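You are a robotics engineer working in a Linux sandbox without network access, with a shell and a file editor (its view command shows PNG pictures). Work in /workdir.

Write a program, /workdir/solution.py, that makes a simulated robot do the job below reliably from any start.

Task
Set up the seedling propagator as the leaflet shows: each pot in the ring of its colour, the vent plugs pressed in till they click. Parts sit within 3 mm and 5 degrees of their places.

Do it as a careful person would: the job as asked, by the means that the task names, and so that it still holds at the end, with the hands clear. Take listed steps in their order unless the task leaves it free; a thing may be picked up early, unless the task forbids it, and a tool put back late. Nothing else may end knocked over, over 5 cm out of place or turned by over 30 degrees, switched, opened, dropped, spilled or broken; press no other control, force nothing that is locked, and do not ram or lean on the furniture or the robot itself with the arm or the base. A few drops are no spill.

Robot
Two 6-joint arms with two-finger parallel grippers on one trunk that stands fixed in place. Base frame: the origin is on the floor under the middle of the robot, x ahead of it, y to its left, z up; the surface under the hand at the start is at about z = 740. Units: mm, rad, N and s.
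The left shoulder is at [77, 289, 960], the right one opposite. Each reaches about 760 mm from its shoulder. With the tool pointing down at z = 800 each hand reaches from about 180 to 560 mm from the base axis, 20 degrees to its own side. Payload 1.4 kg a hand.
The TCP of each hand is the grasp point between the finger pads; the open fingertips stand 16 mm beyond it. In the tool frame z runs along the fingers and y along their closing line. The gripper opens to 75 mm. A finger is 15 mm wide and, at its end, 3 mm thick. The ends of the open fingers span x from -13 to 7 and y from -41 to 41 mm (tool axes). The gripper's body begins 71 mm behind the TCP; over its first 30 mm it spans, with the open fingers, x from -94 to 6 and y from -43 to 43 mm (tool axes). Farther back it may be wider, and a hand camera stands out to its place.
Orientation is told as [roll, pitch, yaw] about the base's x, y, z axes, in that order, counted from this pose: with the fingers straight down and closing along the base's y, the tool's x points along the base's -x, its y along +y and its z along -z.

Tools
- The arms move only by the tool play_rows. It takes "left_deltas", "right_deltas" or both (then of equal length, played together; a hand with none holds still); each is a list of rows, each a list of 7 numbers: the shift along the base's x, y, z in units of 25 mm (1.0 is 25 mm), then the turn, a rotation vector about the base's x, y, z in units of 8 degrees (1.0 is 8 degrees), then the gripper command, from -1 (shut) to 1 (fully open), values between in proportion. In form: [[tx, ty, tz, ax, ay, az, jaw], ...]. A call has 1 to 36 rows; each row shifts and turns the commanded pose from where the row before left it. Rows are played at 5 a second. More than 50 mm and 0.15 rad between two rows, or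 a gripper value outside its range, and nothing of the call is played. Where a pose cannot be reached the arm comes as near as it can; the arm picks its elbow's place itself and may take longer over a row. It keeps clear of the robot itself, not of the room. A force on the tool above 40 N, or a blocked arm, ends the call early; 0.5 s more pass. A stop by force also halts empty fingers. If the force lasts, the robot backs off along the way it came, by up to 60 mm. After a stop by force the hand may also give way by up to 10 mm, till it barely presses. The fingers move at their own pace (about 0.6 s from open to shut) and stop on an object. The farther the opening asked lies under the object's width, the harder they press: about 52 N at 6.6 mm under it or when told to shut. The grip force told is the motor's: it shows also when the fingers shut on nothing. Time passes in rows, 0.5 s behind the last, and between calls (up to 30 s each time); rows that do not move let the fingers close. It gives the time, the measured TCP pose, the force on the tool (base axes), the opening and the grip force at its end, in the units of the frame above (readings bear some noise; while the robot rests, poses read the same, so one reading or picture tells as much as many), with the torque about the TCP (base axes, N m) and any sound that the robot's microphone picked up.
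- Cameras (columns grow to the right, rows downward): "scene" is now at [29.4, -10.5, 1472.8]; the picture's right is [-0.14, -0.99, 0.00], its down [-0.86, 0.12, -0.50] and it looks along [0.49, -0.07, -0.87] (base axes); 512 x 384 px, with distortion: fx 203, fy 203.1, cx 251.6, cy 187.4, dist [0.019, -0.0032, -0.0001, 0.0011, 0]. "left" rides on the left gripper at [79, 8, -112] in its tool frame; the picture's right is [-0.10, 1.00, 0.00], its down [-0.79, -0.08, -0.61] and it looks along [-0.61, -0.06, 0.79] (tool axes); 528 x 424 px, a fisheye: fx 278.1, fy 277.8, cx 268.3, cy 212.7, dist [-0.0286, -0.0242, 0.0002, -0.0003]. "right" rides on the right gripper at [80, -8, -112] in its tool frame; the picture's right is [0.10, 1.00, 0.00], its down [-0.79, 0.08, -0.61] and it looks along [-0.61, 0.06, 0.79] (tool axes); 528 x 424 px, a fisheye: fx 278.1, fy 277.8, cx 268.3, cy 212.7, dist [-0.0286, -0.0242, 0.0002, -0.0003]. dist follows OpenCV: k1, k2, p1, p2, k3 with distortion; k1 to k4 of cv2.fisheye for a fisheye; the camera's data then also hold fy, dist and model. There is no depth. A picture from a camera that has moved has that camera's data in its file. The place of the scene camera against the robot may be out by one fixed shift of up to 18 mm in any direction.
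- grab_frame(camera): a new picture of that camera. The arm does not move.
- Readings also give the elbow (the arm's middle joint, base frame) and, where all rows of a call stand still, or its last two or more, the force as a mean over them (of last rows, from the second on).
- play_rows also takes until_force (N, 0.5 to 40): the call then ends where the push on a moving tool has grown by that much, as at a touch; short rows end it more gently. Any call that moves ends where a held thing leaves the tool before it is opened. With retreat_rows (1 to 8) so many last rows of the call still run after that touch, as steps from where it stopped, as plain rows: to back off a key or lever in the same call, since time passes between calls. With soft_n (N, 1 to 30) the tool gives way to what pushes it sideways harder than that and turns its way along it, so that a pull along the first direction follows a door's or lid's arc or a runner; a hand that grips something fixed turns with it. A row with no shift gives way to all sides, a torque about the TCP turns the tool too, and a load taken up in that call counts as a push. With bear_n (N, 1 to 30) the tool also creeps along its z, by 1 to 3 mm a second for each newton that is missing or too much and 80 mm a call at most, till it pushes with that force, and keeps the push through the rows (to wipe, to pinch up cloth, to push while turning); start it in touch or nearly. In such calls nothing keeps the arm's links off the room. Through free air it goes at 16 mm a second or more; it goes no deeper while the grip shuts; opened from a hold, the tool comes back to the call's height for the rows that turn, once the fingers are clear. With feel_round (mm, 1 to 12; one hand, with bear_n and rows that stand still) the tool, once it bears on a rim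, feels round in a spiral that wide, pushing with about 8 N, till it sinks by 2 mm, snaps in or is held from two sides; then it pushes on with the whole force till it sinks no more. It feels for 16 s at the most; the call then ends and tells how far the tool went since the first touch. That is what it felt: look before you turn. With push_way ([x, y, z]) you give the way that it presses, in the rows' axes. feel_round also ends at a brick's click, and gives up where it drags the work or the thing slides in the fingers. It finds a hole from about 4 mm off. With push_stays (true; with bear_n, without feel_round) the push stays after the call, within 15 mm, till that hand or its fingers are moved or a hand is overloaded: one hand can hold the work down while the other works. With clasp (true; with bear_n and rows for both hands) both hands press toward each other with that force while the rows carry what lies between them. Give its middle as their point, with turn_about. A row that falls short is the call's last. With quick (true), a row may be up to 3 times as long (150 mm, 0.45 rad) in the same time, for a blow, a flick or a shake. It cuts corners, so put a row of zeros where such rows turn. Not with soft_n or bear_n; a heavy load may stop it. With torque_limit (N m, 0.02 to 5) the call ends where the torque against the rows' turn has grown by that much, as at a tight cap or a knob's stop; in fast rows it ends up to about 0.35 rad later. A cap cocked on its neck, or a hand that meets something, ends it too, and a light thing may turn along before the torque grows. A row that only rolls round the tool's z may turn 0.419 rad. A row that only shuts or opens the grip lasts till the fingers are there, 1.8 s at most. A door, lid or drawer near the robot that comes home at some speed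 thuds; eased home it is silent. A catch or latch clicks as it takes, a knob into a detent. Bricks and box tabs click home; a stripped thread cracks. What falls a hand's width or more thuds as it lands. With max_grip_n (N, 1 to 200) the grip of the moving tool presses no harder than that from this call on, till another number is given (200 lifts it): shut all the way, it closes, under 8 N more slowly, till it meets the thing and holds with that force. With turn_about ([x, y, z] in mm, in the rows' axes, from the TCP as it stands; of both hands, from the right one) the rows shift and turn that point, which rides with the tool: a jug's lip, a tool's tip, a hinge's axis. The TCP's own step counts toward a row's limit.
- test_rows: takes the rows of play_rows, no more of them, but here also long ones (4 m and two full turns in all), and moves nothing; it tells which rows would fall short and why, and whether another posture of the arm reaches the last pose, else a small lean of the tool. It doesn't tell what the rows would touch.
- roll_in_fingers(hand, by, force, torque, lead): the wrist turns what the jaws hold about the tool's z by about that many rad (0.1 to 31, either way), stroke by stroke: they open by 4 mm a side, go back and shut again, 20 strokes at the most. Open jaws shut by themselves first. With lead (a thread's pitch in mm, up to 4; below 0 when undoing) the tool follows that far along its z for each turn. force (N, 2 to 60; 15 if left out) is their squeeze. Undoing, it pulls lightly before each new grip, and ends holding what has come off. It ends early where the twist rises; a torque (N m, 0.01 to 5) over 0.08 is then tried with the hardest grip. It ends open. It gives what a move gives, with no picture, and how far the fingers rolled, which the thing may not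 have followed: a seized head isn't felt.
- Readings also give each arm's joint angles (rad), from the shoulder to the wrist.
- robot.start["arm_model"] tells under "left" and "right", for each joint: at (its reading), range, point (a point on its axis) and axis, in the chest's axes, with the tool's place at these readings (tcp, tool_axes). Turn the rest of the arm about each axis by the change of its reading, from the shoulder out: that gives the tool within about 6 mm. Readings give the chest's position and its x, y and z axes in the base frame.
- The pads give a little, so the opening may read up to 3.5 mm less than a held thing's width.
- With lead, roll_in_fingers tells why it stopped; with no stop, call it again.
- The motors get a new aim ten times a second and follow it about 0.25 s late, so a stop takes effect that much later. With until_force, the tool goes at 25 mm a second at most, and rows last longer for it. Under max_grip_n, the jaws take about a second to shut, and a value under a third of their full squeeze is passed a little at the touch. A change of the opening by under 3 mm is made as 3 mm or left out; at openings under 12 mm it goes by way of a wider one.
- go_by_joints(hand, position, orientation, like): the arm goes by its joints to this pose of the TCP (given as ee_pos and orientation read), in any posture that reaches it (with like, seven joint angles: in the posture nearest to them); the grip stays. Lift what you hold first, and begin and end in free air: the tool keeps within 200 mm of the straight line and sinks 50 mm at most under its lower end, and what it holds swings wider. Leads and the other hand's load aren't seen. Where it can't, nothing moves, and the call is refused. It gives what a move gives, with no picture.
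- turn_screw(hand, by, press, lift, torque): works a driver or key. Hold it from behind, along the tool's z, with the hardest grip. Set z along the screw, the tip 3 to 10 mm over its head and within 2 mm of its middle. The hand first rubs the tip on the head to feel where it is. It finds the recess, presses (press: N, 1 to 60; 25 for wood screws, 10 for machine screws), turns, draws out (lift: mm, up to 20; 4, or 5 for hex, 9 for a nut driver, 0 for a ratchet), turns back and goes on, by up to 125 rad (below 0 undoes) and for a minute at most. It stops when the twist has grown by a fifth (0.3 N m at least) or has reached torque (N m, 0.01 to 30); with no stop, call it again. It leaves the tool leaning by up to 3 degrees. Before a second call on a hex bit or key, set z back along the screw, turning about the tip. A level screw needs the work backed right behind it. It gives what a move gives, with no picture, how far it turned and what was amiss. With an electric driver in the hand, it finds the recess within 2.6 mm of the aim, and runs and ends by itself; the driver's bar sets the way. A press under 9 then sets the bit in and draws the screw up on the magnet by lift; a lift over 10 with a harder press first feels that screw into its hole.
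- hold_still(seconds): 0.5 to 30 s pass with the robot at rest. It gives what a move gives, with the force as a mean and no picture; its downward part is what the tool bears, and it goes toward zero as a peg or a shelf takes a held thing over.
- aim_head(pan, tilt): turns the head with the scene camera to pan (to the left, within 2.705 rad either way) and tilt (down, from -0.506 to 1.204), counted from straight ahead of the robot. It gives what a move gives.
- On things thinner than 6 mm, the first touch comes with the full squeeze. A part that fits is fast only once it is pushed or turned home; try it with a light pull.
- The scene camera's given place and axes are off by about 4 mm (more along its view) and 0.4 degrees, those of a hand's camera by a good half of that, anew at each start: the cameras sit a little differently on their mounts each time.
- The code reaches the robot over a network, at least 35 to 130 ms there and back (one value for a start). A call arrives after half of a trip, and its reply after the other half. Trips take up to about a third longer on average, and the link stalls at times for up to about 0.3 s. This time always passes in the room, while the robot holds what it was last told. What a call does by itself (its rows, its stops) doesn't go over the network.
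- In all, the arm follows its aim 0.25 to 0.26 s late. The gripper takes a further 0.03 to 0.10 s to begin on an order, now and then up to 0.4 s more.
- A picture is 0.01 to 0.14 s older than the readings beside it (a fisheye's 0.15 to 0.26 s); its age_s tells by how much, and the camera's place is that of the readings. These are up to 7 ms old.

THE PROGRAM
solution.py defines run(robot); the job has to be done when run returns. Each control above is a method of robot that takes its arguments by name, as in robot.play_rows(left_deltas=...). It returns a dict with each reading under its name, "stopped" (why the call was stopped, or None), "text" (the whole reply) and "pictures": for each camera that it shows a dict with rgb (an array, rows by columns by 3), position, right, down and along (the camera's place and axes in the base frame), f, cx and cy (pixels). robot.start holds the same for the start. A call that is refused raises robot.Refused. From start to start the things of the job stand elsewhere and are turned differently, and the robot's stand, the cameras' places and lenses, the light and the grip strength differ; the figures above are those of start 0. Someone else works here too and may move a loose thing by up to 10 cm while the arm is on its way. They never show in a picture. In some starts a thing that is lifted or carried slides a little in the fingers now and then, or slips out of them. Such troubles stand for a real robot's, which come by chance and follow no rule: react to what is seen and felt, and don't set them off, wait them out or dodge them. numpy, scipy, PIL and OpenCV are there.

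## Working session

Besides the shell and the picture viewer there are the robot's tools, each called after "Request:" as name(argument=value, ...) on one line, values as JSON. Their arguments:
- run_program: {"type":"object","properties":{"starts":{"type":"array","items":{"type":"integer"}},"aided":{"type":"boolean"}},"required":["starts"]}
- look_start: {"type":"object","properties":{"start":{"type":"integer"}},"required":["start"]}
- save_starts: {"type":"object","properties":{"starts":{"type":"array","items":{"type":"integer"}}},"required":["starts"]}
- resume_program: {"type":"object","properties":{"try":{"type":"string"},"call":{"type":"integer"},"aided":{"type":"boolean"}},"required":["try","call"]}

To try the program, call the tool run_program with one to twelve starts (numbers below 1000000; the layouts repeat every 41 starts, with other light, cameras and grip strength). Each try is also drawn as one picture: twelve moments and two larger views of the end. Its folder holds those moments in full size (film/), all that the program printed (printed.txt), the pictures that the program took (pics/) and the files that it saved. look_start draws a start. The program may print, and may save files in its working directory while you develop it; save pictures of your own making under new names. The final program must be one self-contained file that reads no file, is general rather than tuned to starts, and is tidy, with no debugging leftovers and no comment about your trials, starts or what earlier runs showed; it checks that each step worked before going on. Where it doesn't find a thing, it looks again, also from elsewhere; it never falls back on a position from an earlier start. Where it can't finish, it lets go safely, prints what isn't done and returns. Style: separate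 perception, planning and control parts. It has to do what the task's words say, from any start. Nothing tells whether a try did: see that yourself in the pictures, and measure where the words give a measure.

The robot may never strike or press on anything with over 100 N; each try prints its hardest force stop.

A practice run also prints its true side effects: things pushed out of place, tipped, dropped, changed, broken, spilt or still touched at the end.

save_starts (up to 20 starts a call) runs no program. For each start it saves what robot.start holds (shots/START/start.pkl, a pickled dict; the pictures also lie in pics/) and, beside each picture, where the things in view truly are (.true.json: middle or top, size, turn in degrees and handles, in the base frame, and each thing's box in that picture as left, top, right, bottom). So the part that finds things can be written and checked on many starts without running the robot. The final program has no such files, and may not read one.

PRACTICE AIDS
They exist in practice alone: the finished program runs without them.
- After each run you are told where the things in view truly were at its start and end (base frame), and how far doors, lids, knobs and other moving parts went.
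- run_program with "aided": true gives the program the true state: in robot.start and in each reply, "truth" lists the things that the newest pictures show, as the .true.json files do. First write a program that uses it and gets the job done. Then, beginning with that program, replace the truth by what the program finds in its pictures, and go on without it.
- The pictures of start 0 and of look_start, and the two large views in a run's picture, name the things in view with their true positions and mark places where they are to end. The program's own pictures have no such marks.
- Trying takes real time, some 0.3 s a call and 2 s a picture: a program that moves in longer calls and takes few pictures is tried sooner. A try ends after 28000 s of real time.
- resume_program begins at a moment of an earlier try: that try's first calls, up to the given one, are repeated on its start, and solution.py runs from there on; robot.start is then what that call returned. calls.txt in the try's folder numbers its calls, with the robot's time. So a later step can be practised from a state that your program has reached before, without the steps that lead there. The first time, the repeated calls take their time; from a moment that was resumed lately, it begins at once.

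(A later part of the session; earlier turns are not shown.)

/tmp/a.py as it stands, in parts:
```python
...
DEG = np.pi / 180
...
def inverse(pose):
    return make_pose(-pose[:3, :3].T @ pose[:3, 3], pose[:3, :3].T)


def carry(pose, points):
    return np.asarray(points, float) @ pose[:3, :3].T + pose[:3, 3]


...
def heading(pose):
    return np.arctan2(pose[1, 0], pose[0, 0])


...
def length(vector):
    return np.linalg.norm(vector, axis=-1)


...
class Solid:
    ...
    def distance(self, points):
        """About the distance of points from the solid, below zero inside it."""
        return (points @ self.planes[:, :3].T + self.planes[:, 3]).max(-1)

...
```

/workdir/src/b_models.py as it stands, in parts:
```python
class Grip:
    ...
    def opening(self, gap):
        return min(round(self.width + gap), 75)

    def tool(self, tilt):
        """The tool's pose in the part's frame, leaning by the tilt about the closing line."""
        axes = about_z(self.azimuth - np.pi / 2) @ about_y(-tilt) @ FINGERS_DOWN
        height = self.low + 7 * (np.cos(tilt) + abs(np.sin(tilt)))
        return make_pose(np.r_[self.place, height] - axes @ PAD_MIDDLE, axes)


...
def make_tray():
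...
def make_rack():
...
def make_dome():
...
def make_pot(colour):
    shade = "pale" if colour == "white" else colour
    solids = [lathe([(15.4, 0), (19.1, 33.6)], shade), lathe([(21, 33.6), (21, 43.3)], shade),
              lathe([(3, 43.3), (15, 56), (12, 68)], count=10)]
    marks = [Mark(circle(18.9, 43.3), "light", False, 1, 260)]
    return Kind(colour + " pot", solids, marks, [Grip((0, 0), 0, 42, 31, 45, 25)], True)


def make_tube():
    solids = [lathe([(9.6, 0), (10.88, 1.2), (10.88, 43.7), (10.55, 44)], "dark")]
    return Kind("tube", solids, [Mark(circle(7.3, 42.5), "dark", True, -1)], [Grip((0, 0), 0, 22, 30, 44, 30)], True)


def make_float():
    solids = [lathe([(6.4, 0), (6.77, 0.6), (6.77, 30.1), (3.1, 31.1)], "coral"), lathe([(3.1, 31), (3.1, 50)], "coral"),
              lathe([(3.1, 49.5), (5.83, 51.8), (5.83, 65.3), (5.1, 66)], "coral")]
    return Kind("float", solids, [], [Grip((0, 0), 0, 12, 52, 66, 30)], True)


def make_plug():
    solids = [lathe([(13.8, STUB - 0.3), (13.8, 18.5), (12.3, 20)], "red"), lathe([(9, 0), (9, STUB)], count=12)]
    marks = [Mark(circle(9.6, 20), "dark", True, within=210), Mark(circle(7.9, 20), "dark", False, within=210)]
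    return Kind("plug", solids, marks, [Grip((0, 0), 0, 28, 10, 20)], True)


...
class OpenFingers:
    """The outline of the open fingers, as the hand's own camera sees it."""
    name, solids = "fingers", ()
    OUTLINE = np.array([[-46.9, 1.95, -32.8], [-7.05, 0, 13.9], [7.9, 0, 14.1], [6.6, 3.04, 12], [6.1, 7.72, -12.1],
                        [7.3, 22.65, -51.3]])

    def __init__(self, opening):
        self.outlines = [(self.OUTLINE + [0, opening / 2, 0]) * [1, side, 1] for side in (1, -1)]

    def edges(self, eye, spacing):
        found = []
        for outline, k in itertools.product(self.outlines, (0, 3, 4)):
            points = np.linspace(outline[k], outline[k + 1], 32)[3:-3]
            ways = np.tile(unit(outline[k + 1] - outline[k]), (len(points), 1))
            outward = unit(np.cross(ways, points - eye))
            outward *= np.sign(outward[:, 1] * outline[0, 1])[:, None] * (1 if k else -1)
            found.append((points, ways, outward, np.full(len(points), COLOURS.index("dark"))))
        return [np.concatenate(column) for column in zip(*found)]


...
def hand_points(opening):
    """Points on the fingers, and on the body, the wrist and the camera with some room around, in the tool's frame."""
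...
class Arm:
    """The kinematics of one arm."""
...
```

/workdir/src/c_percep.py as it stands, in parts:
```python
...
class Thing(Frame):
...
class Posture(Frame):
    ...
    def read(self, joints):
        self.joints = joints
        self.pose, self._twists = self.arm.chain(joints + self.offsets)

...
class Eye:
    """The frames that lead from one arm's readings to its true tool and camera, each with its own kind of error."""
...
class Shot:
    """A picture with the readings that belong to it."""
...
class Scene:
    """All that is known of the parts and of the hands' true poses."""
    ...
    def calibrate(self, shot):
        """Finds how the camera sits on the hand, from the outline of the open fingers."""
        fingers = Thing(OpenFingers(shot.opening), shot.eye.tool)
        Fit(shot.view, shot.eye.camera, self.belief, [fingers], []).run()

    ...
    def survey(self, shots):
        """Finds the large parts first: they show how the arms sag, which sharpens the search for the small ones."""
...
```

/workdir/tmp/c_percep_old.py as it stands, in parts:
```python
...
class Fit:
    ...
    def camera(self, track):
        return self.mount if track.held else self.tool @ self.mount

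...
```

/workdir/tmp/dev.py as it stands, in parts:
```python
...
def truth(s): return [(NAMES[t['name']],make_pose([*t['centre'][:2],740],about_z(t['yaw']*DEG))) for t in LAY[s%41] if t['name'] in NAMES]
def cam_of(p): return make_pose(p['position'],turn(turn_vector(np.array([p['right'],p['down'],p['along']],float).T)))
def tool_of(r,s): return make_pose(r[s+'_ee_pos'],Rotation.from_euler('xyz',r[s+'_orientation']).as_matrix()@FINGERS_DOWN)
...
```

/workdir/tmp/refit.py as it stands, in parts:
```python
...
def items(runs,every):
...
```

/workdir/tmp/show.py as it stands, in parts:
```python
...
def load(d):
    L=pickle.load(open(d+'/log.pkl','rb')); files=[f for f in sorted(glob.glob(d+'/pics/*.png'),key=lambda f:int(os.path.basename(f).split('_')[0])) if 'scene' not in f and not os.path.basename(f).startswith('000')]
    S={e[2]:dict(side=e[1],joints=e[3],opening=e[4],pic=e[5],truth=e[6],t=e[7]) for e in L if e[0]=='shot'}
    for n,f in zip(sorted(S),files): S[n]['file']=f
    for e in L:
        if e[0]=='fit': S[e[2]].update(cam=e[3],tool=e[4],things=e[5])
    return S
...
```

```bash
cd /workdir && cat src/e_control.py tmp/dbg.py tmp/fake.py tmp/dev.py tmp/show.py
```

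```text
# ======================================================================================================================
# Control
# ======================================================================================================================

PARK = (230, 430, 1000, 0, 0)
# Poses of the left hand (mirrored for the right) for looking over the table: x, y, z, tilt and yaw in degrees.
SURVEY = [(430, 400, 970, 10, 0), (500, 250, 970, 15, 0), (400, 160, 970, 10, -10), (230, 120, 980, 0, -10), PARK]


class Unfinished(Exception):
    """A step of the job cannot be done."""


class Hand:
    """Moves one arm and its gripper. Friction makes each joint stop short of its command, by a lag that is learnt."""
    BAND = np.array([0.005, 0.017, 0.007, 0.007, 0.009, 0.009])

    def __init__(self, robot, side, belief):
        self.robot, self.side, self.arm = robot, side, Arm(side)
        mount = inverse(self._read_pose(robot.start)) @ camera_pose(robot.start["pictures"][side])
        self.eye = Eye(self.arm, mount, belief)
        self._read(robot.start)
        self._restart()
        self.jaw, self.held, self.parked = 75.0, None, False

    @property
    def tool(self):
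        return self.eye.tool.world

    def _read_pose(self, reply):
        axes = Rotation.from_euler("xyz", reply[self.side + "_orientation"]).as_matrix() @ FINGERS_DOWN
        return make_pose(reply[self.side + "_ee_pos"], axes)

    def _read(self, reply):
        self.joints = self.arm.inverse(self._read_pose(reply))
        self.opening, self.force = reply[self.side + "_opening"], np.array(reply[self.side + "_contact_force"])
        self.text = reply.get("text", "")
        self.eye.posture.read(self.joints)

    def _restart(self):
        self.command, self.lags = self.joints, np.array([self.BAND, -self.BAND])

    def play(self, commands, rests=1, **options):
        """Plays commands for the joints, one a row; tells whether all of them were played."""
        rows, last = [], self.arm.forward(self.command)
        for pose in map(self.arm.forward, commands):
            step = step_between(last, pose)
            parts = int(max(length(step[:3]) / 48, length(step[3:]) / 0.14)) + 1
            rows, last = rows + [[*step[:3] / 25 / parts, *step[3:] / (8 * DEG) / parts]] * parts, pose
        rows = [[*map(float, row), self.jaw / 37.5 - 1] for row in rows + [[0] * 6] * rests]
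        self.parked = False
        for first in range(0, len(rows), 36):
            reply = self.robot.play_rows(**{self.side + "_deltas": rows[first:first + 36]}, **options)
            self._read(reply)
            DBG.played(self, commands, reply)  # dbg
            if reply["stopped"]:
                self._restart()
                return False
        self.command = commands[-1] if len(commands) else self.command
        return True

    def follow(self, waypoints, learn=True):
        """Takes the joints through waypoints, with each command ahead of its joint by the lag."""
        commands, command, last, ways = [], self.command, self.joints, np.zeros(6)
        for joints in waypoints:
            moving = np.abs(joints - last) > 0.0004
            ways = np.where(moving, np.sign(joints - last), ways)
            command = np.where(moving, joints + np.where(ways > 0, *self.lags), command)
            commands.append(np.clip(command, *self.arm.LIMITS.T + [[0.005], [-0.005]]))
            last = np.where(moving, joints, last)
        done = self.play(commands)
        if done and learn:
            seen = self.command - self.joints
            if np.abs(seen).max() > 0.09:
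                self._restart()
            else:
                self.lags += 0.8 * (seen - self.lags) * [ways > 0, ways < 0]
        return done

    def travel(self, legs):
        """Follows legs of waypoints, each with a gentle start and end."""
        waypoints = []
        for leg in (leg for leg in legs if np.abs(leg[-1] - leg[0]).max() > 0.002):
            poses = [self.arm.forward(joints) for joints in leg]
            steps = np.array([step_between(*pair) for pair in zip(poses, poses[1:])])
            times = np.r_[0, np.cumsum(np.maximum(length(steps[:, :3]) / 28, length(steps[:, 3:]) / 0.085) + 1e-6)]
            marks = times[-1] * (1 - np.cos(np.linspace(0, np.pi, int(times[-1]) + 5)[1:])) / 2
            waypoints += list(np.array([np.interp(marks, times, column) for column in leg.T]).T)
        return self.follow(waypoints)

    def go_high(self, x, y, z, tilt, yaw):
        """Goes straight to a pose high above the table, given as for the left hand."""
        axes = about_z(self.arm.sign * yaw * DEG) @ about_y(-tilt * DEG) @ FINGERS_DOWN
        self.travel([np.linspace(self.joints, self.arm.inverse(make_pose([x, self.arm.sign * y, z], axes)), 20)])

    def steer(self, point, step, spare_shoulder=False, learn=True):
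        """Shifts a point that rides with the tool, and turns the tool about it.

        The shoulder's joint sticks and then jumps, so small steps are left to the others, at the cost of a slight lean.
        """
        if length(step[:3]) > 7 and not spare_shoulder or length(step[3:]) > 0.05:
            pivot, count = make_pose(point), int(max(length(step[:3]) / 9, length(step[3:]) / 0.04)) + 2
            tools = [nudged(pivot, step * k / count) @ inverse(pivot) @ self.tool for k in range(1, count + 1)]
            return self.follow(self.arm.within(self.eye.joints_for(np.array(tools))), learn)
        weights = np.array([1, 1, 1, 25, 25, 60])
        slopes = self.arm.jacobian(self.joints + self.eye.posture.offsets, point) * weights[:, None]
        change = np.linalg.solve(slopes.T @ slopes + 4 * np.eye(6), slopes.T @ (step * weights))
        if spare_shoulder or abs(change[1]) < 0.006:
            slopes[:, 1] = 0
            change = np.linalg.solve(slopes.T @ slopes + 4 * np.eye(6), slopes.T @ (step * weights))
        return self.follow([self.joints + change / 2, self.joints + change], learn)

    def settle(self, frame, miss, tolerance, tries=5):
        """Steers a frame that rides with the tool until its miss, as the readings give it, is within the tolerance."""
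        for _ in range(tries):
            step = miss()
            if length(step * [1, 1, 0.4, 14, 14, 50]) < tolerance:
                return True
            self.steer(frame.world[:3, 3], step)
        return False

    def rise(self, height):
        return self.steer(self.tool[:3, 3], np.r_[height * UP, 0, 0, 0])

    def set_jaw(self, opening, **options):
        self.jaw = float(opening)
        self.play([], rests=2, **options)

    def shoot(self):
        reply = self.robot.grab_frame(camera=self.side)
        DBG.shot(self, reply)  # dbg
        return Shot(self.eye, reply["pictures"][self.side], self.opening)


class Job:
    """The steps of the leaflet, each of them checked in a picture before the next begins."""

    def __init__(self, robot):
        self.robot, self.scene, self.planner = robot, Scene(), None
        self.hands = [Hand(robot, side, self.scene.belief) for side in ("left", "right")]
        self.tray, self.rack, self.dome = (Thing(make()) for make in (make_tray, make_rack, make_dome))
        self.tube, self.float, plug = Thing(make_tube()), Thing(make_float()), make_plug()
        self.pots, self.plugs = {colour: Thing(make_pot(colour)) for colour in RINGS}, [Thing(plug), Thing(plug)]
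        self.vents = [Seat(self.dome, make_pose([x, 0, ROOF - STUB]), STUB) for x in VENTS]
        self.seats = {self.rack: Seat(self.tray, make_pose(TRAY_FLOOR * UP), LEDGE - TRAY_FLOOR),
                      self.tube: Seat(self.rack, np.eye(4), 24), self.float: Seat(self.tube, np.eye(4), 44),
                      **{pot: Seat(self.rack, make_pose([*RINGS[colour], 0]), 24) for colour, pot in self.pots.items()},
                      self.dome: Seat(self.tray, make_pose(LEDGE * UP), 10), **dict(zip(self.plugs, self.vents))}
        self.to_do = list(self.seats)

    def run(self):
        self.survey()
        self.bring_tray_in_reach()
        while self.to_do:
            self.fit(self.to_do[0], self.seats[self.to_do[0]])
            self.to_do.pop(0)

    # Looking

    def survey(self):
        for hand in self.hands:
            hand.go_high(*PARK)
        self.robot.aim_head(pan=0.0, tilt=0.85)
        leaflets = find_leaflets(self.robot.grab_frame(camera="scene")["pictures"]["scene"])
        coloured = [pot for colour, pot in self.pots.items() if colour != "white"]
        things = [self.tray, self.rack, self.dome, *coloured, self.float, *self.plugs, self.pots["white"], self.tube]
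        shots = []
        for hand in self.hands:
            for pose in SURVEY:
                hand.go_high(*pose)
                shots.append(hand.shoot())
                self.scene.calibrate(shots[-1])
            hand.parked = True
        self.scene.survey(things, shots)
        for hand in self.hands:
            hand.eye.move_to(hand.joints)
        DBG.scene(self, "survey")  # dbg
        missing = [thing.kind.name for thing in things if thing not in self.scene.things]
        if missing:
            raise Unfinished("not found: " + ", ".join(missing))
        self.planner = Planner(self.scene, [hand.eye for hand in self.hands], leaflets)

    def look(self, hand, *doubted):
        """Takes a picture and updates the scene; the doubted things may have been shifted a little."""
        for thing in doubted:
            self.scene.belief.loosen(thing, spread(2.5, 0, 0, 0 if thing.kind.is_round else 1.5))
        tracks = self.scene.observe(hand.shoot())
        DBG.tracks(self, hand, tracks)  # dbg
        return tracks

    # Moving about

    def go_over(self, hand, tool):
        """Takes a hand to a pose over the table, with the other one out of the way."""
        for other in self.hands:
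            if other is not hand:
                self.park(other)
        goal = hand.arm.within(hand.eye.joints_for(tool))
        return hand.travel(self.planner.path(hand.eye, hand.joints, goal, hand.jaw, hand.held))

    def park(self, hand):
        if not hand.parked:
            hand.rise(max(910 - hand.tool[2, 3], 0))
            hand.go_high(*PARK)
            hand.parked = True

    # Taking and putting

    def take(self, hand, thing, move):
        """Grips a thing and lifts it; tells whether it is in the hand."""
        grip, opening = move.grip, move.grip.opening(APPROACH_GAP)

        def miss(height):
            return step_between(hand.tool, shifted(thing.world @ move.hold, height * UP))

        above = grip.depth + 8
        hand.set_jaw(opening)
        self.go_over(hand, shifted(thing.world @ move.hold, HOVER * UP))
        if not self.look(hand, thing)[thing].good:
            return False
        for height, tolerance in ((above, 2.5), (0, 1.5)):
            hand.settle(hand.eye.tool, lambda: miss(height), tolerance)
            self.look(hand)
        hand.settle(hand.eye.tool, lambda: miss(0), 0.9)
        DBG.note("grasp miss", miss(0))  # dbg
        hand.set_jaw(0, max_grip_n=grip.squeeze)
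        DBG.note("closed", hand.opening, grip.width)  # dbg
        if not -5 < hand.opening - grip.width < 3:
            hand.set_jaw(opening)
            hand.rise(HOVER)
            return False
        self.scene.attach(thing, hand.eye.tool, IN_HAND, squeezed(thing, move.hold, hand.tool))
        hand.held = thing
        self.look(hand)
        hand.rise(25)
        self.scene.belief.loosen(thing, SLIDING)
        return self.look(hand)[thing].good

    def put(self, hand, thing, grip, seat):
        """Sets a held thing on its seat and lets go of it."""
        tool = self.planner.seating(hand.eye, thing, grip, seat)
        self.go_over(hand, shifted(tool, (seat.depth + 28) * UP))
        self.scene.belief.loosen(thing, SLIDING)
        self.look(hand, *(seat.parent.lineage()[-1:] if seat.parent else []))

        def miss(height):
            return seat.miss(thing) + np.r_[height * UP, 0, 0, 0]

        for _ in range(4):
            hand.settle(thing, lambda: miss(seat.depth + 12), 2)
            self.look(hand)
            for _ in range(3):
                hand.settle(thing, lambda: miss(seat.depth + 3.5), 0.6)
                self.look(hand)
                DBG.note("align", miss(seat.depth + 3.5))  # dbg
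                if length(miss(0)[:2]) < 0.7:
                    break
            hand.steer(thing.world[:3, 3], miss(max(seat.depth - 2.5, -1)), spare_shoulder=True, learn=False)
            DBG.note("entered", miss(seat.depth), hand.force)  # dbg
            hand.steer(thing.world[:3, 3], miss(max(seat.depth - 7, -1)), learn=False)
            self.scene.belief.loosen(thing, SLIDING)
            self.look(hand)
            DBG.note("deeper", miss(seat.depth), hand.force)  # dbg
            if seat.depth < 8 or seat.gap(thing) < seat.depth - 2.5:
                break
        if thing in self.plugs:
            self.press(hand, thing, seat)
        else:
            for _ in range(8):
                gap = -seat.miss(thing)[2]
                if gap < 0.5:
                    break
                hand.steer(thing.world[:3, 3], miss(max(gap - 10, -1.5)), learn=False)
                DBG.note("down", miss(0), hand.force)  # dbg
        self.look(hand)
        self.scene.attach(thing, seat.parent, spread(1, 1, 1, 0 if thing.kind.is_round else 1))
        hand.held = None
        hand.set_jaw(grip.opening(RELEASE_GAP), max_grip_n=200)
        hand.rise(grip.depth + 14)
        self.look(hand)
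        DBG.note("released", seat.miss(thing))  # dbg
        DBG.scene(self, "put", thing)  # dbg

    def press(self, hand, thing, seat):
        """Pushes a plug straight down, harder and harder, by leading each joint as far as its share of the load asks."""
        start, lead = hand.command, hand.arm.jacobian(hand.joints, thing.world[:3, 3])[2] / -hand.arm.STIFFNESS
        for force in range(4, 33, 4):
            hand.play([start + lead * (force - 2), start + lead * force])
            DBG.note("press", force, seat.miss(thing), hand.force, hand.opening, "click" in hand.text)  # dbg
            if "click" in hand.text:
                DBG.note(hand.text)  # dbg
                break
        hand.play([start + lead * force * k / 3 for k in (2, 1, 0)])

    def carry_out(self, thing, move):
        hand = next(hand for hand in self.hands if hand.eye is move.eye)
        DBG.move(thing, move)  # dbg
        if not self.take(hand, thing, move):
            raise Unfinished("could not take the " + thing.kind.name)
        self.put(hand, thing, move.grip, move.seat)

    # The steps

    def bring_tray_in_reach(self):
        poses = {self.tray: np.eye(4)}
        for thing, seat in self.seats.items():
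            poses[thing] = poses[seat.parent] @ seat.pose
        move = self.planner.tray_move(self.tray, [(thing, poses[thing]) for thing in self.seats])
        if move:
            self.carry_out(self.tray, move)

    def fit(self, thing, seat):
        for _ in range(4):
            move = self.planner.move(thing, seat)
            if not np.isfinite(move.cost):
                break
            self.carry_out(thing, move)
            if move.seat is seat:
                return
        raise Unfinished("could not fit the " + thing.kind.name)


def run(robot):
    job = Job(robot)
    try:
        job.run()
    except Unfinished as reason:
        print(f"Stopped: {reason}. Not done: {', '.join(thing.kind.name for thing in job.to_do)}.")
    for hand in job.hands:
        job.park(hand)


import pickle, time, traceback
np.set_printoptions(precision=1, suppress=True, linewidth=200)
NAMES = {'green water tray': 'tray', 'grey pot rack': 'rack', 'clear dome': 'dome', 'black gauge tube': 'tube', 'orange float': 'float', 'red vent plug': 'plug', **{c + ' seedling pot': c + ' pot' for c in RINGS}}
class Dbg:
    def __init__(s): s.log = []; s.truth = []; s.t = 0; s.n = 0; s.focus = None; s.out = open('dbg.txt', 'w'); s.moves = 0
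    def fmt(s, a):
        if isinstance(a, np.ndarray) and a.shape == (6,): return str(a[:3].round(1)) + str((a[3:] / DEG).round(1))
        return str(round(a, 2) if isinstance(a, float) else a)
    def note(s, *a): print(f'{s.t:6.1f}', *map(s.fmt, a), file=s.out, flush=True)
    def played(s, hand, commands, r):
        s.t = r['time']; s.moves += 1
        s.log.append(('play', hand.side, np.array(commands), hand.joints, hand.lags.copy(), hand.force, hand.opening, s.t))
        if r['stopped']: s.note('STOPPED', r['stopped'])
        extra = [l for l in r['text'].splitlines() if not l.startswith(('time', 'left_', 'right_', 'chest', 'head'))]
        if any(w in r['text'] for w in ('sound', 'click', 'thud', 'heard')): s.note('TEXT', extra, {k: v for k, v in r.items() if not k.startswith(('left', 'right', 'chest', 'head', 'text', 'truth', 'pictures'))})
    def shot(s, hand, r):
        s.truth = r.get('truth') or []; s.n += 1; s.pic = r['pictures'][hand.side]
        s.log.append(('shot', hand.side, s.n, hand.joints, hand.opening, {k: v for k, v in s.pic.items() if k != 'rgb'}, s.truth, s.t))
    def err(s, th):
        T = [t for t in s.truth if NAMES.get(t['name']) == th.kind.name]
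        if not T: return ''
        c = carry(th.world, [0, 0, th.kind.height / 2]); t = min(T, key=lambda t: length(c - t['centre']))
        return f"e{(c - t['centre']).round(1)}" + ('' if th.kind.is_round else f"y{((heading(th.world) / DEG - t['yaw']) + 90) % 180 - 90:.1f}") + f"t{lean(th.world) / DEG:.1f}/{t['tilt']}"
    def tracks(s, job, hand, tracks):
        s.log.append(('fit', hand.side, s.n, hand.eye.camera.world, hand.tool, [(t.kind.name, t.world, k.count, k.match, k.fill, k.seen) for t, k in tracks.items()]))
        f = [t for t in (s.focus or []) if t in tracks]
        bad = [f'{t.kind.name}:{k.match:.2f}' for t, k in tracks.items() if t not in f and not k.good and k.in_view > 0.7]
        s.note(f'  #{s.n} m{s.moves}', *[f'{t.kind.name} {tracks[t].count}/{tracks[t].match:.2f} {s.err(t)}' for t in f], *(['BAD'] + bad if bad else [])); s.moves = 0
    def scene(s, job, tag, thing=None):
        if thing is None: s.note(tag, *[f'{t.kind.name}{t.world[:2, 3].round()}' for t in job.scene.things])
        s.save()
    def move(s, thing, m):
        s.focus = [thing] + (m.seat.parent.lineage()[:1] if m.seat.parent else [])
        s.note('MOVE', thing.kind.name, m.eye.arm.side, 'w', m.grip.width, 'tilt', round(np.degrees(np.arcsin(-m.hold[2, 0]))), 'cost', float(m.cost), 'to', m.seat.world[:3, 3].round(), 'cpu', round(time.process_time()))
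    def save(s): pickle.dump(s.log, open('log.pkl', 'wb'))
DBG = Dbg()
_run = run
def run(robot):
    try: _run(robot)
    except Exception: DBG.note(traceback.format_exc()); print(traceback.format_exc()[-600:])
    DBG.note('END cpu', round(time.process_time()), 'pics', DBG.n); DBG.save()
# control-flow test: kinematic robot with dead bands, perception stubbed out
import os,sys,pickle
os.makedirs('/tmp/fk',exist_ok=True)
exec(open('/workdir/tmp/dev.py').read()); os.chdir('/tmp/fk'); exec(open('/workdir/tmp/dbg.py').read())
class Fake:
    class Refused(Exception): pass
    def __init__(s,n):
        s.start=pickle.load(open(f'/workdir/shots/{n}/start.pkl','rb')); s.n=n; s.t=0; s.calls=0; s.pics=0
        s.cmd={a:tool_of(s.start,a) for a in('left','right')}; s.q={a:Arm(a).inverse(s.cmd[a]) for a in s.cmd}; s.op={a:75 for a in s.cmd}; s.width=0; s.low=1e9
    def reply(s):
        r=dict(time=s.t,stopped=None,text='a click' if s.click else '',pictures=s.start['pictures'])
        for a in s.cmd:
            T=Arm(a).forward(s.q[a]); r[a+'_ee_pos']=T[:3,3]; r[a+'_orientation']=Rotation.from_matrix(T[:3,:3]@FINGERS_DOWN).as_euler('xyz'); r[a+'_opening']=s.op[a]; r[a+'_contact_force']=[0,0,0]
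        return r
    click=False
    def play_rows(s,left_deltas=None,right_deltas=None,**kw):
        s.calls+=1
        for a,rows in(('left',left_deltas),('right',right_deltas)):
            if rows is None: continue
            assert 1<=len(rows)<=36; A=Arm(a)
            for r in rows:
                r=np.array(r); assert length(r[:3])*25<=50 and length(r[3:6])*8*DEG<=0.15 and -1<=r[6]<=1 and np.isfinite(r).all()
                s.cmd[a]=nudged(s.cmd[a],np.r_[r[:3]*25,r[3:6]*8*DEG]); g=A.inverse(s.cmd[a])
                if A.margin(g)<-0.01: print('LIMIT',g)
                B=np.array([4,18,5,8,9,9])/1000; s.q[a]=np.clip(s.q[a],g-B,g+B); s.t+=0.2
                s.op[a]=(r[6]+1)*37.5 or s.width
        s.t+=0.6; return s.reply()
    def grab_frame(s,camera): s.pics+=1; return s.reply()
    def aim_head(s,**k): return s.reply()
def _obs(self,shot):
    out={}
    for t in self.things: k=out[t]=Track(t); k.count=100; k.match=k.fill=k.seen=0.9
    return out
def _survey(self,things,shots):
    T=truth(R.n)
    for t in things:
        k=next(i for i,(n,_) in enumerate(T) if n==t.kind.name); self.attach(t,None,spread(1),T.pop(k)[1])
Scene.observe=_obs; Scene.survey=_survey; Scene.calibrate=lambda s,shot:True; View.__init__=(lambda f:lambda s,p,c:f(s,p,c) if isinstance(s,HeadView) else None)(View.__init__)
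_take=Job.take
def take(self,hand,thing,move): R.width=move.grip.width; return _take(self,hand,thing,move)
Job.take=take
_press=Job.press
def press(self,*a):
    R.click=True; r=_press(self,*a); R.click=False; return r
Job.press=press
for n in map(int,sys.argv[1:]):
    R=Fake(n); t0=time.time(); run(R); print(n,'sim',round(R.t),'calls',R.calls,'pics',R.pics,'cpu',round(time.time()-t0))
import os,glob,pickle,json,sys,time
for _f in sorted(glob.glob('/workdir/src/[a-z]_*.py')): exec(compile(open(_f).read(),_f,'exec'))
sys.path.insert(0,'/workdir/tmp'); from mont import mont
np.set_printoptions(precision=2,suppress=True,linewidth=170)
LAY=pickle.load(open('/workdir/tmp/layouts.pkl','rb'))
NAMES={'green water tray':'tray','grey pot rack':'rack','clear dome':'dome','black gauge tube':'tube','orange float':'float','red vent plug':'plug',**{c+' seedling pot':c+' pot' for c in RINGS}}
def truth(s): return [(NAMES[t['name']],make_pose([*t['centre'][:2],740],about_z(t['yaw']*DEG))) for t in LAY[s%41] if t['name'] in NAMES]
def cam_of(p): return make_pose(p['position'],turn(turn_vector(np.array([p['right'],p['down'],p['along']],float).T)))
def tool_of(r,s): return make_pose(r[s+'_ee_pos'],Rotation.from_euler('xyz',r[s+'_orientation']).as_matrix()@FINGERS_DOWN)
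def dots(rgb,uvs,scale=2,box=None):
    im=cv2.resize(rgb.astype(np.uint8)[...,::-1],None,fx=scale,fy=scale,interpolation=cv2.INTER_CUBIC)
    for uv,col in uvs:
        for u in uv:
            if np.all(np.abs(u)<2000): cv2.circle(im,tuple(np.round(((u+0.5)*scale-0.5)*16).astype(int)),10,col,-1,cv2.LINE_AA,4)
    if box is not None: im=im[max(0,int(box[1]*scale)):int(box[3]*scale),max(0,int(box[0]*scale)):int(box[2]*scale)]
    return im
# usage: show.py rundir scale cols n[:name[:half]] ...   overlays of fitted models on the n-th shot (name prefixed by ! = no dots)
exec(open('/workdir/tmp/dev.py').read())
KINDS={k.name:k for k in [make_tray(),make_rack(),make_dome(),*map(make_pot,RINGS),make_float(),make_plug(),make_tube()]}
def load(d):
    L=pickle.load(open(d+'/log.pkl','rb')); files=[f for f in sorted(glob.glob(d+'/pics/*.png'),key=lambda f:int(os.path.basename(f).split('_')[0])) if 'scene' not in f and not os.path.basename(f).startswith('000')]
    S={e[2]:dict(side=e[1],joints=e[3],opening=e[4],pic=e[5],truth=e[6],t=e[7]) for e in L if e[0]=='shot'}
    for n,f in zip(sorted(S),files): S[n]['file']=f
    for e in L:
        if e[0]=='fit': S[e[2]].update(cam=e[3],tool=e[4],things=e[5])
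    return S
def view_of(s):
    p=dict(s['pic']); p['rgb']=cv2.imread(s['file'])[...,::-1]; return View(p,s.get('cam',cam_of(p)))
if __name__=='__main__':
    d=sys.argv[1]; S=load(d if '/' in d else 'runs/'+d); sc=float(sys.argv[2]); ims=[]
    for a in sys.argv[4:]:
        a=a.split(':'); s=S[int(a[0])]; v=view_of(s); uv=[]; box=None; plain=len(a)>1 and a[1].startswith('!')
        for name,T,c,m,f,_ in s.get('things',[]):
            P=KINDS[name].edges(carry(inverse(T),s['cam'][:3,3]),0.02)[0]; px=v.pixels(carry(inverse(s['cam'])@T,P))
            if c and not plain: uv.append((px,(0,0,255) if m>0.42 else (255,0,255)))
            if len(a)>1 and name.startswith(a[1].strip('!')) and c:
                ctr=v.pixels(carry(inverse(s['cam'])@T,KINDS[name].hull.centre)); h=float(a[2]) if len(a)>2 else 150
                if box is None or c>cbest: box=(ctr[0]-h,ctr[1]-h*0.8,ctr[0]+h,ctr[1]+h*0.8); cbest=c
        k=sc*150/(float(a[2]) if len(a)>2 else 150) if box else sc
        im=dots(v.rgb,uv,k,box); cv2.putText(im,a[0],(4,16),0,0.55,(0,255,255),2); ims.append(im)
    mont(ims,int(sys.argv[3]))
```

View /workdir/start0/pics/000_scene.png

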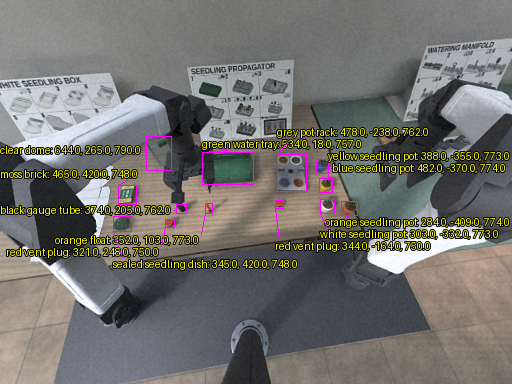

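```bash
cd /workdir && cat tmp/plantest.py tmp/dettest.py && ls runs && ls runs/015 runs/015/* | head -40 && cat tmp/mont.py
```

```text
exec(open('/workdir/tmp/dev.py').read())
K={k.name:k for k in [make_tray(),make_rack(),make_dome(),*map(make_pot,RINGS),make_float(),make_plug(),make_tube()]}
st=pickle.load(open('shots/0/start.pkl','rb'))
def tilt(T): return round(np.degrees(np.arcsin(-T[2,0])))
for s in map(int,sys.argv[1:]):
    t0=time.time(); sc=Scene(); eyes=[Eye(Arm(a),inverse(tool_of(st,a))@cam_of(st['pictures'][a]),sc.belief) for a in('left','right')]
    th={}
    for n,T in truth(s):
        t=Thing(K[n]); sc.attach(t,None,spread(1),T); th[n if n not in th else n+'2']=t
    steps=[(th['rack'],Seat(th['tray'],make_pose([0,0,3]),21)),(th['tube'],Seat(th['rack'],np.eye(4),24)),(th['float'],Seat(th['tube'],np.eye(4),44))]
    steps+=[(th[c+' pot'],Seat(th['rack'],make_pose([*p,0]),24)) for c,p in RINGS.items()]
    steps+=[(th['dome'],Seat(th['tray'],make_pose([0,0,LEDGE]),10))]+[(th[n],Seat(th['dome'],make_pose([x,0,ROOF-STUB]),6)) for n,x in zip(('plug','plug2'),VENTS)]
    rel={th['tray']:np.eye(4)}
    for t,se in steps: rel[t]=rel[se.parent]@se.pose
    P=Planner(sc,eyes,find_leaflets(pickle.load(open(f"shots/{s}/start.pkl","rb"))["pictures"]["scene"])); m=P.tray_move(th['tray'],[(t,rel[t]) for t,_ in steps]); out=f'{s}: tray {th["tray"].pose[:2,3]} {P.totals[0]:.0f}/{P.totals.min():.0f}'
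    if m:
        out+=f' ->{m.eye.arm.side[0]}{tilt(m.hold)} {m.seat.pose[:2,3]},{heading(m.seat.pose)/DEG:.0f} {m.cost:.0f}'; sc.attach(th['tray'],None,spread(1),m.seat.pose)
    for t,se in steps:
        out+=f' |{t.kind.name[:2]} '
        for k in range(3):
            m=P.move(t,se)
            if not np.isfinite(m.cost): out+='FAIL'; break
            out+=f'{m.eye.arm.side[0]}{tilt(m.hold)}({m.cost:.1f})'
            if m.seat is se: break
            sc.attach(t,None,spread(1),m.seat.pose); out+='>'
        sc.attach(t,se.parent,spread(1),se.world)
    print(out,f'{time.time()-t0:.0f}s',flush=True)
exec(open('/workdir/tmp/dev.py').read())
K=[make_tray(),make_rack(),make_dome(),*map(make_pot,('yellow','blue','orange')),make_float(),make_plug(),make_plug(),make_pot('white'),make_tube()]
_s=Scene.support
def sup(self,kind,pose,shots):
    q,pose=_s(self,kind,pose,shots); SUP.setdefault(kind.name,[]).append(f'{q:.2f}/{min(length(pose[:2,3]-T[:2,3]) for n,T in TR if n==kind.name):.0f}'); return q,pose
Scene.support=sup
for s in map(int,sys.argv[1:]):
    st,L=pickle.load(open(f'runs/010_start{s}/log.pkl','rb')); TR=truth(s); t0=time.time(); SUP={}
    sc=Scene(); eyes={a:Eye(Arm(a),inverse(tool_of(st,a))@cam_of(st['pictures'][a]),sc.belief) for a in('left','right')}; shots=[]; m0={a:e.camera.pose for a,e in eyes.items()}
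    for e in L:
        for side,p in e.get('pics',{}).items():
            ey=eyes[side]; ey.posture.read(ey.posture.arm.inverse(tool_of(e['r'],side))); shots.append(Shot(ey,p,e['r'][side+'_opening']))
            ok=sc.calibrate(shots[-1])
            if not ok: print('  mount',side,ok,step_between(m0[side],ey.camera.pose)*[1,1,1,57,57,57])
    things=[Thing(k) for k in K]; sc.survey(things,shots)
    print('start',s,round(time.time()-t0),'s','sag',*[np.r_[e.posture.offsets*1000,e.base.pose[:3,3],e.flange.pose[:3,3]].round() for e in eyes.values()])
    for t in things:
        if t not in sc.things: print('  MISSING',t.kind.name,SUP.get(t.kind.name)); continue
        T=min((T for n,T in TR if n==t.kind.name),key=lambda T:length(T[:2,3]-t.pose[:2,3]))
        print(f'  {t.kind.name:11}',(t.pose[:2,3]-T[:2,3]).round(1),'' if t.kind.is_round else round(((heading(t.pose)-heading(T))/DEG+90)%180-90,1),*SUP.get(t.kind.name,[]))
002_start1
004_start3
005_start3
006_start3
007_start3
007_start44
008_start3
009_start3
010_start0
010_start12
010_start15
010_start17
010_start26
010_start5
011_start11
011_start24
011_start3
012_start11
012_start24
012_start3
013_start24
014_start11
015_start24
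import sys, cv2, numpy as np
def mont(files, cols, scale=1.0, out='tmp/m.png', crop=None):
    ims=[]
    for f in files:
        im=cv2.imread(f) if isinstance(f,str) else f
        if crop: im=im[crop[1]:crop[3],crop[0]:crop[2]]
        im=cv2.resize(im,None,fx=scale,fy=scale,interpolation=cv2.INTER_CUBIC)
        ims.append(im)
    h=max(i.shape[0] for i in ims); w=max(i.shape[1] for i in ims)
    rows=(len(ims)+cols-1)//cols
    M=np.zeros((rows*h,cols*w,3),np.uint8)
    for k,i in enumerate(ims):
        r,c=divmod(k,cols); M[r*h:r*h+i.shape[0],c*w:c*w+i.shape[1]]=i
    cv2.imwrite(out,M)
if __name__=='__main__':
    mont(sys.argv[4:],int(sys.argv[1]),float(sys.argv[2]),sys.argv[3])ls: cannot access 'runs/015': No such file or directory
ls: cannot access 'runs/015/*': No such file or directory
```

```bash
cd /workdir && cat > tmp/dettest.py <<'EOF'
exec(open('/workdir/tmp/dev.py').read())
K=[make_tray(),make_rack(),make_dome(),*map(make_pot,('yellow','blue','orange')),make_float(),make_plug(),make_plug(),make_pot('white'),make_tube()]
_s=Scene.support
def sup(self,thing,pose,shots):
    kind=thing.kind
    q,pose=_s(self,thing,pose,shots); SUP.setdefault(kind.name,[]).append(f'{q:.2f}/{min(length(pose[:2,3]-T[:2,3]) for n,T in TR if n==kind.name):.0f}'); return q,pose
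Scene.support=sup
for s in map(int,sys.argv[1:]):
    st,L=pickle.load(open(f'runs/010_start{s}/log.pkl','rb')); TR=truth(s); t0=time.time(); SUP={}
    things=[Thing(k) for k in K]
    sc=Scene(things); eyes={a:Eye(Arm(a),inverse(tool_of(st,a))@cam_of(st['pictures'][a]),sc.belief) for a in('left','right')}; shots=[]; m0={a:e.camera.pose for a,e in eyes.items()}
    for e in L:
        for side,p in e.get('pics',{}).items():
            ey=eyes[side]; ey.posture.read(ey.posture.arm.inverse(tool_of(e['r'],side))); shots.append(Shot(ey,p,e['r'][side+'_opening'],None))
            sc.calibrate(shots[-1])
    sc.survey(shots)
    print('start',s,round(time.time()-t0),'s','doubted',[t.kind.name for t in sc.doubted])
    for t in things:
        if t not in sc.things: print('  MISSING',t.kind.name,SUP.get(t.kind.name)); continue
        T=min((T for n,T in TR if n==t.kind.name),key=lambda T:length(T[:2,3]-t.pose[:2,3]))
        print(f'  {t.kind.name:11}',(t.pose[:2,3]-T[:2,3]).round(1),'' if t.kind.is_round else round(((heading(t.pose)-heading(T))/DEG+90)%180-90,1),*SUP.get(t.kind.name,[]))
EOF
export OMP_NUM_THREADS=1 OPENBLAS_NUM_THREADS=1; (python tmp/dettest.py 0 12 15 > tmp/o1.txt 2>&1 & python tmp/dettest.py 17 26 5 > tmp/o2.txt 2>&1; wait); cat tmp/o1.txt tmp/o2.txt
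```

```text
Traceback (most recent call last):
  File "/workdir/tmp/dettest.py", line 15, in <module>
    sc.calibrate(shots[-1])
    ~~~~~~~~~~~~^^^^^^^^^^^
  File "/workdir/src/c_percep.py", line 520, in calibrate
    Fit(shot.view, shot.eye.camera, self.belief, [fingers], []).run()
    ~~~~~~~~~~~~~~~~~~~~~~~~~~~~~~~~~~~~~~~~~~~~~~~~~~~~~~~~~~~~~~~^^
  File "/workdir/src/c_percep.py", line 274, in run
    tracks = self._settle(list(self.tracks.values()), (6, 4, 3, 2), search=True)
  File "/workdir/src/c_percep.py", line 286, in _settle
    self._improve(tracks, scale)
    ~~~~~~~~~~~~~^^^^^^^^^^^^^^^
  File "/workdir/src/c_percep.py", line 352, in _improve
    swell = trust @ slopes / (trust.sum() + 1 / (0.6 if track.thing.kind.is_round else 0.1) ** 2)
                                                        ^^^^^^^^^^^^^^^^^^^^^^^^^
AttributeError: 'OpenFingers' object has no attribute 'is_round'
Traceback (most recent call last):
  File "/workdir/tmp/dettest.py", line 15, in <module>
    sc.calibrate(shots[-1])
    ~~~~~~~~~~~~^^^^^^^^^^^
  File "/workdir/src/c_percep.py", line 520, in calibrate
    Fit(shot.view, shot.eye.camera, self.belief, [fingers], []).run()
    ~~~~~~~~~~~~~~~~~~~~~~~~~~~~~~~~~~~~~~~~~~~~~~~~~~~~~~~~~~~~~~~^^
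  File "/workdir/src/c_percep.py", line 274, in run
    tracks = self._settle(list(self.tracks.values()), (6, 4, 3, 2), search=True)
  File "/workdir/src/c_percep.py", line 286, in _settle
    self._improve(tracks, scale)
    ~~~~~~~~~~~~~^^^^^^^^^^^^^^^
  File "/workdir/src/c_percep.py", line 352, in _improve
    swell = trust @ slopes / (trust.sum() + 1 / (0.6 if track.thing.kind.is_round else 0.1) ** 2)
                                                        ^^^^^^^^^^^^^^^^^^^^^^^^^
AttributeError: 'OpenFingers' object has no attribute 'is_round'
```

```bash
cd /workdir && sed -i 's/    name, solids = "fingers", ()/    name, solids, is_round = "fingers", (), False/' src/b_models.py && export OMP_NUM_THREADS=1 OPENBLAS_NUM_THREADS=1; (python tmp/dettest.py 0 12 15 > tmp/o1.txt 2>&1 & python tmp/dettest.py 17 26 5 > tmp/o2.txt 2>&1; wait); cat tmp/o1.txt tmp/o2.txt
```

```text
start 0 33 s doubted []
  tray        [ 1.3 -0.6] 0.0
  rack        [ 0.1 -2.4] 0.1
  dome        [2.  1.5] 0.2
  yellow pot  [-0.8 -2.4]  0.78/3
  blue pot    [-0.6 -2.4]  0.82/3
  orange pot  [-1.6 -3.1]  0.78/4
  float       [0.5 1.1]  0.91/1
  plug        [-0.9 -0.6]  0.90/3 0.86/4 0.86/4
  plug        [-0.1  2.6]  0.90/3 0.86/4 0.86/4
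  white pot   [-0.5 -2.2]  0.72/3 0.23/751
  tube        [0.2 2.4]  0.81/4 0.31/466 0.44/566
start 12 40 s doubted []
  tray        [ 2.3 -0.8] 0.2
  rack        [ 1.6 -2.9] 0.2
  dome        [1.3 1.5] 0.4
  yellow pot  [ 2.  -1.4]  0.76/2
  blue pot    [ 0.8 -2.7]  0.72/3
  orange pot  [ 1.2 -2.7]  0.83/2
  float       [1.2 1.7]  0.91/2
  plug        [2.4 0.4]  0.84/2 0.74/1 0.74/1
  plug        [0.7 0.2]  0.84/2 0.74/1 0.74/1
  white pot   [0.2 1.6]  0.68/1 0.39/338 0.40/341
  tube        [0.4 3.4]  0.86/4 0.45/499 0.26/100 0.35/722 0.28/540
start 15 41 s doubted []
  tray        [3.  0.9] 0.0
  rack        [ 2.7 -2.3] -0.1
  dome        [2.  3.1] 0.0
  yellow pot  [1.1 0.6]  0.83/1
  blue pot    [ 1.2 -2.7]  0.84/4
  orange pot  [ 2.6 -2.1]  0.81/3
  float       [1.1 2. ]  0.79/3
  plug        [1.2 0.2]  0.84/1
  MISSING plug ['0.84/1']
  white pot   [ 2. -1.]  0.65/2 0.44/582 0.33/420
  tube        [1.2 2.2]  0.83/2 0.22/258 0.22/268 0.08/66 0.26/348 0.19/217
start 17 39 s doubted []
  tray        [ 2.8 -1.2] 0.3
  rack        [ 0.6 -3. ] 0.2
  dome        [2.2 0. ] -0.3
  yellow pot  [ 0.3 -2.8]  0.82/3
  blue pot    [-0.6 -2.4]  0.77/3
  orange pot  [ 0.2 -2.8]  0.77/3
  float       [ 0.8 -1.4]  0.92/1
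  plug        [1.  0.4]  0.87/1 0.86/2 0.86/2
  plug        [0.7 1.7]  0.87/1 0.86/2 0.86/2
  white pot   [ 2.  -2.1]  0.76/5 0.30/513
  tube        [ 0.8 -1.3]  0.81/1 0.35/277
start 26 39 s doubted []
  tray        [ 2.9 -1.8] 0.4
  rack        [ 2.9 -2.8] 0.1
  dome        [2.4 1.4] 0.3
  yellow pot  [ 3.  -2.2]  0.75/2
  blue pot    [ 0.8 -2.9]  0.77/4
  orange pot  [ 0.9 -2.9]  0.84/4
  float       [ 1.2 -0.2]  0.93/1
  plug        [ 1.3 -0.9]  0.88/1 0.87/1 0.87/1
  plug        [0.9 1.3]  0.88/1 0.87/1 0.87/1
  white pot   [ 2.6 -2.8]  0.56/5 0.36/677 0.39/245
  tube        [1.2 1.7]  0.85/2 0.27/307 0.33/452 0.28/208
start 5 40 s doubted []
  tray        [ 3.6 -0.8] -0.1
  rack        [ 2. -4.] -0.0
  dome        [2.4 1. ] -0.5
  yellow pot  [ 0.2 -3.6]  0.82/4
  blue pot    [ 0.  -2.9]  0.85/3
  orange pot  [1.  0.2]  0.91/1
  float       [1.5 2.5]  0.93/3
  plug        [2.5 1.7]  0.85/2 0.86/2 0.85/2
  plug        [1.9 2.5]  0.85/2 0.86/2 0.85/2
  white pot   [ 2.  -2.1]  0.61/2 0.43/539
  tube        [0.2 0.4]  0.84/1 0.27/347 0.25/485 0.37/639 0.21/214 0.23/240
```

```bash
cd /workdir && cat > tmp/t.py <<'EOF'
exec(open('/workdir/tmp/dev.py').read())
print([(n,T[:2,3].round()) for n,T in truth(15)])
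st,L=pickle.load(open(f'runs/010_start15/log.pkl','rb'))
for e in L:
    for side,p in e.get('pics',{}).items(): print(side, e['r'][side+'_ee_pos'], np.round(e['r'][side+'_orientation'],2))
allp=np.array([T[:2,3] for s in range(30) for n,T in truth(s)])
print(allp.min(0),allp.max(0))
for s in range(30):
    a=np.array([T[:2,3] for n,T in truth(s)]); print(s,a.min(0).round(),a.max(0).round(),end=' | ')
EOF
python tmp/t.py
```

```text
[('tray', array([621.,  53.])), ('rack', array([ 676., -250.])), ('dome', array([543., 348.])), ('orange pot', array([ 655., -121.])), ('white pot', array([ 460., -106.])), ('blue pot', array([ 521., -293.])), ('yellow pot', array([427.,  59.])), ('tube', array([407., 137.])), ('float', array([420., 182.])), ('plug', array([396.,  -5.])), ('plug', array([673., 198.]))]
left [425.9, 401.3, 971.5] [ 0.01 -0.17 -0.  ]
left [400.5, 158.9, 966.6] [-0.   -0.16 -0.18]
left [234.5, 119.5, 979.1] [ 0.   -0.01 -0.17]
left [233.1, 431.7, 999.3] [0.01 0.   0.  ]
right [425.0, -401.4, 972.5] [-0.01 -0.17  0.  ]
right [399.2, -158.9, 966.5] [ 0.01 -0.16  0.18]
right [233.8, -119.7, 979.0] [ 0.   -0.01  0.18]
right [231.9, -432.1, 999.6] [-0.01 -0.    0.  ]
[ 195. -578.] [744. 379.]
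0 [ 284. -409.] [644. 265.] | 1 [ 360. -465.] [681.  87.] | 2 [ 256. -512.] [634.  85.] | 3 [ 218. -322.] [539. 379.] | 4 [ 201. -400.] [516. 228.] | 5 [ 398. -406.] [711. 143.] | 6 [ 271. -439.] [626. 177.] | 7 [ 246. -400.] [524. 227.] | 8 [ 370. -443.] [676. 189.] | 9 [ 262. -380.] [665. 310.] | 10 [ 207. -261.] [493. 306.] | 11 [ 219. -306.] [519. 298.] | 12 [ 245. -578.] [669. 162.] | 13 [ 386. -462.] [738. 163.] | 14 [ 343. -355.] [733. 246.] | 15 [ 396. -293.] [676. 348.] | 16 [ 259. -417.] [583. 215.] | 17 [ 296. -468.] [601. 164.] | 18 [ 271. -441.] [650. 184.] | 19 [ 270. -387.] [640. 259.] | 20 [ 272. -509.] [568. 142.] | 21 [ 225. -277.] [615. 309.] | 22 [ 364. -430.] [671. 194.] | 23 [ 291. -423.] [647. 199.] | 24 [ 278. -440.] [558. 226.] | 25 [ 260. -326.] [655. 367.] | 26 [ 401. -514.] [744. 129.] | 27 [ 334. -401.] [628. 198.] | 28 [ 195. -411.] [547. 131.] | 29 [ 202. -539.] [523. 165.] | 
```

```bash
cd /workdir && cat > tmp/t.py <<'EOF'
exec(open('/workdir/tmp/dev.py').read())
K={k.name:k for k in [make_tray(),make_rack(),make_dome()]}
arms=[Arm('left'),Arm('right')]
for s in (5,26,13,14,15,1,8,22):
    for n,T in truth(s):
        if n not in K: continue
        k=K[n]; res=[]
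        for A in arms:
            for g in k.grips:
                for t in range(-50,81,5):
                    H=g.tool(t*DEG); pts=carry(H,hand_points(g.opening(18)))
                    free=min(so.distance(pts).min() for so in k.bulk); low=pts[:,2].min()
                    for tr in k.turns:
                        q=A.inverse(T@tr@H); m=np.minimum(q-A.LIMITS[:,0],A.LIMITS[:,1]-q)
                        res.append((round(float(m.min()),2),int(m.argmin()),A.side[0],g.width,t,round(float(free),1),round(float(low))))
        ok=[r for r in res if r[5]>2 and r[6]>3]
        best=max(ok)
        if best[0]<0.3: print(s,n,T[:2,3].round(),round(heading(T)/DEG),'best free',best,'| any',sorted(res)[::-1][:3])
EOF
python tmp/t.py
```

```text
26 rack [ 744. -514.] 34 best free (0.04, 2, 'r', 26, 60, 6.0, 4) | any [(0.54, 2, 'r', 7, 80, 6.0, -51), (0.49, 2, 'r', 7, 75, 6.0, -37), (0.4, 2, 'r', 7, 70, 6.0, -23)]
```

```bash
cd /workdir && grep -n "MOVE" runs/013_start24/dbg.txt; sed -n '/MOVE plug/,$p' runs/013_start24/dbg.txt | cut -c1-200 | head -70
```

```text
(no output)
```

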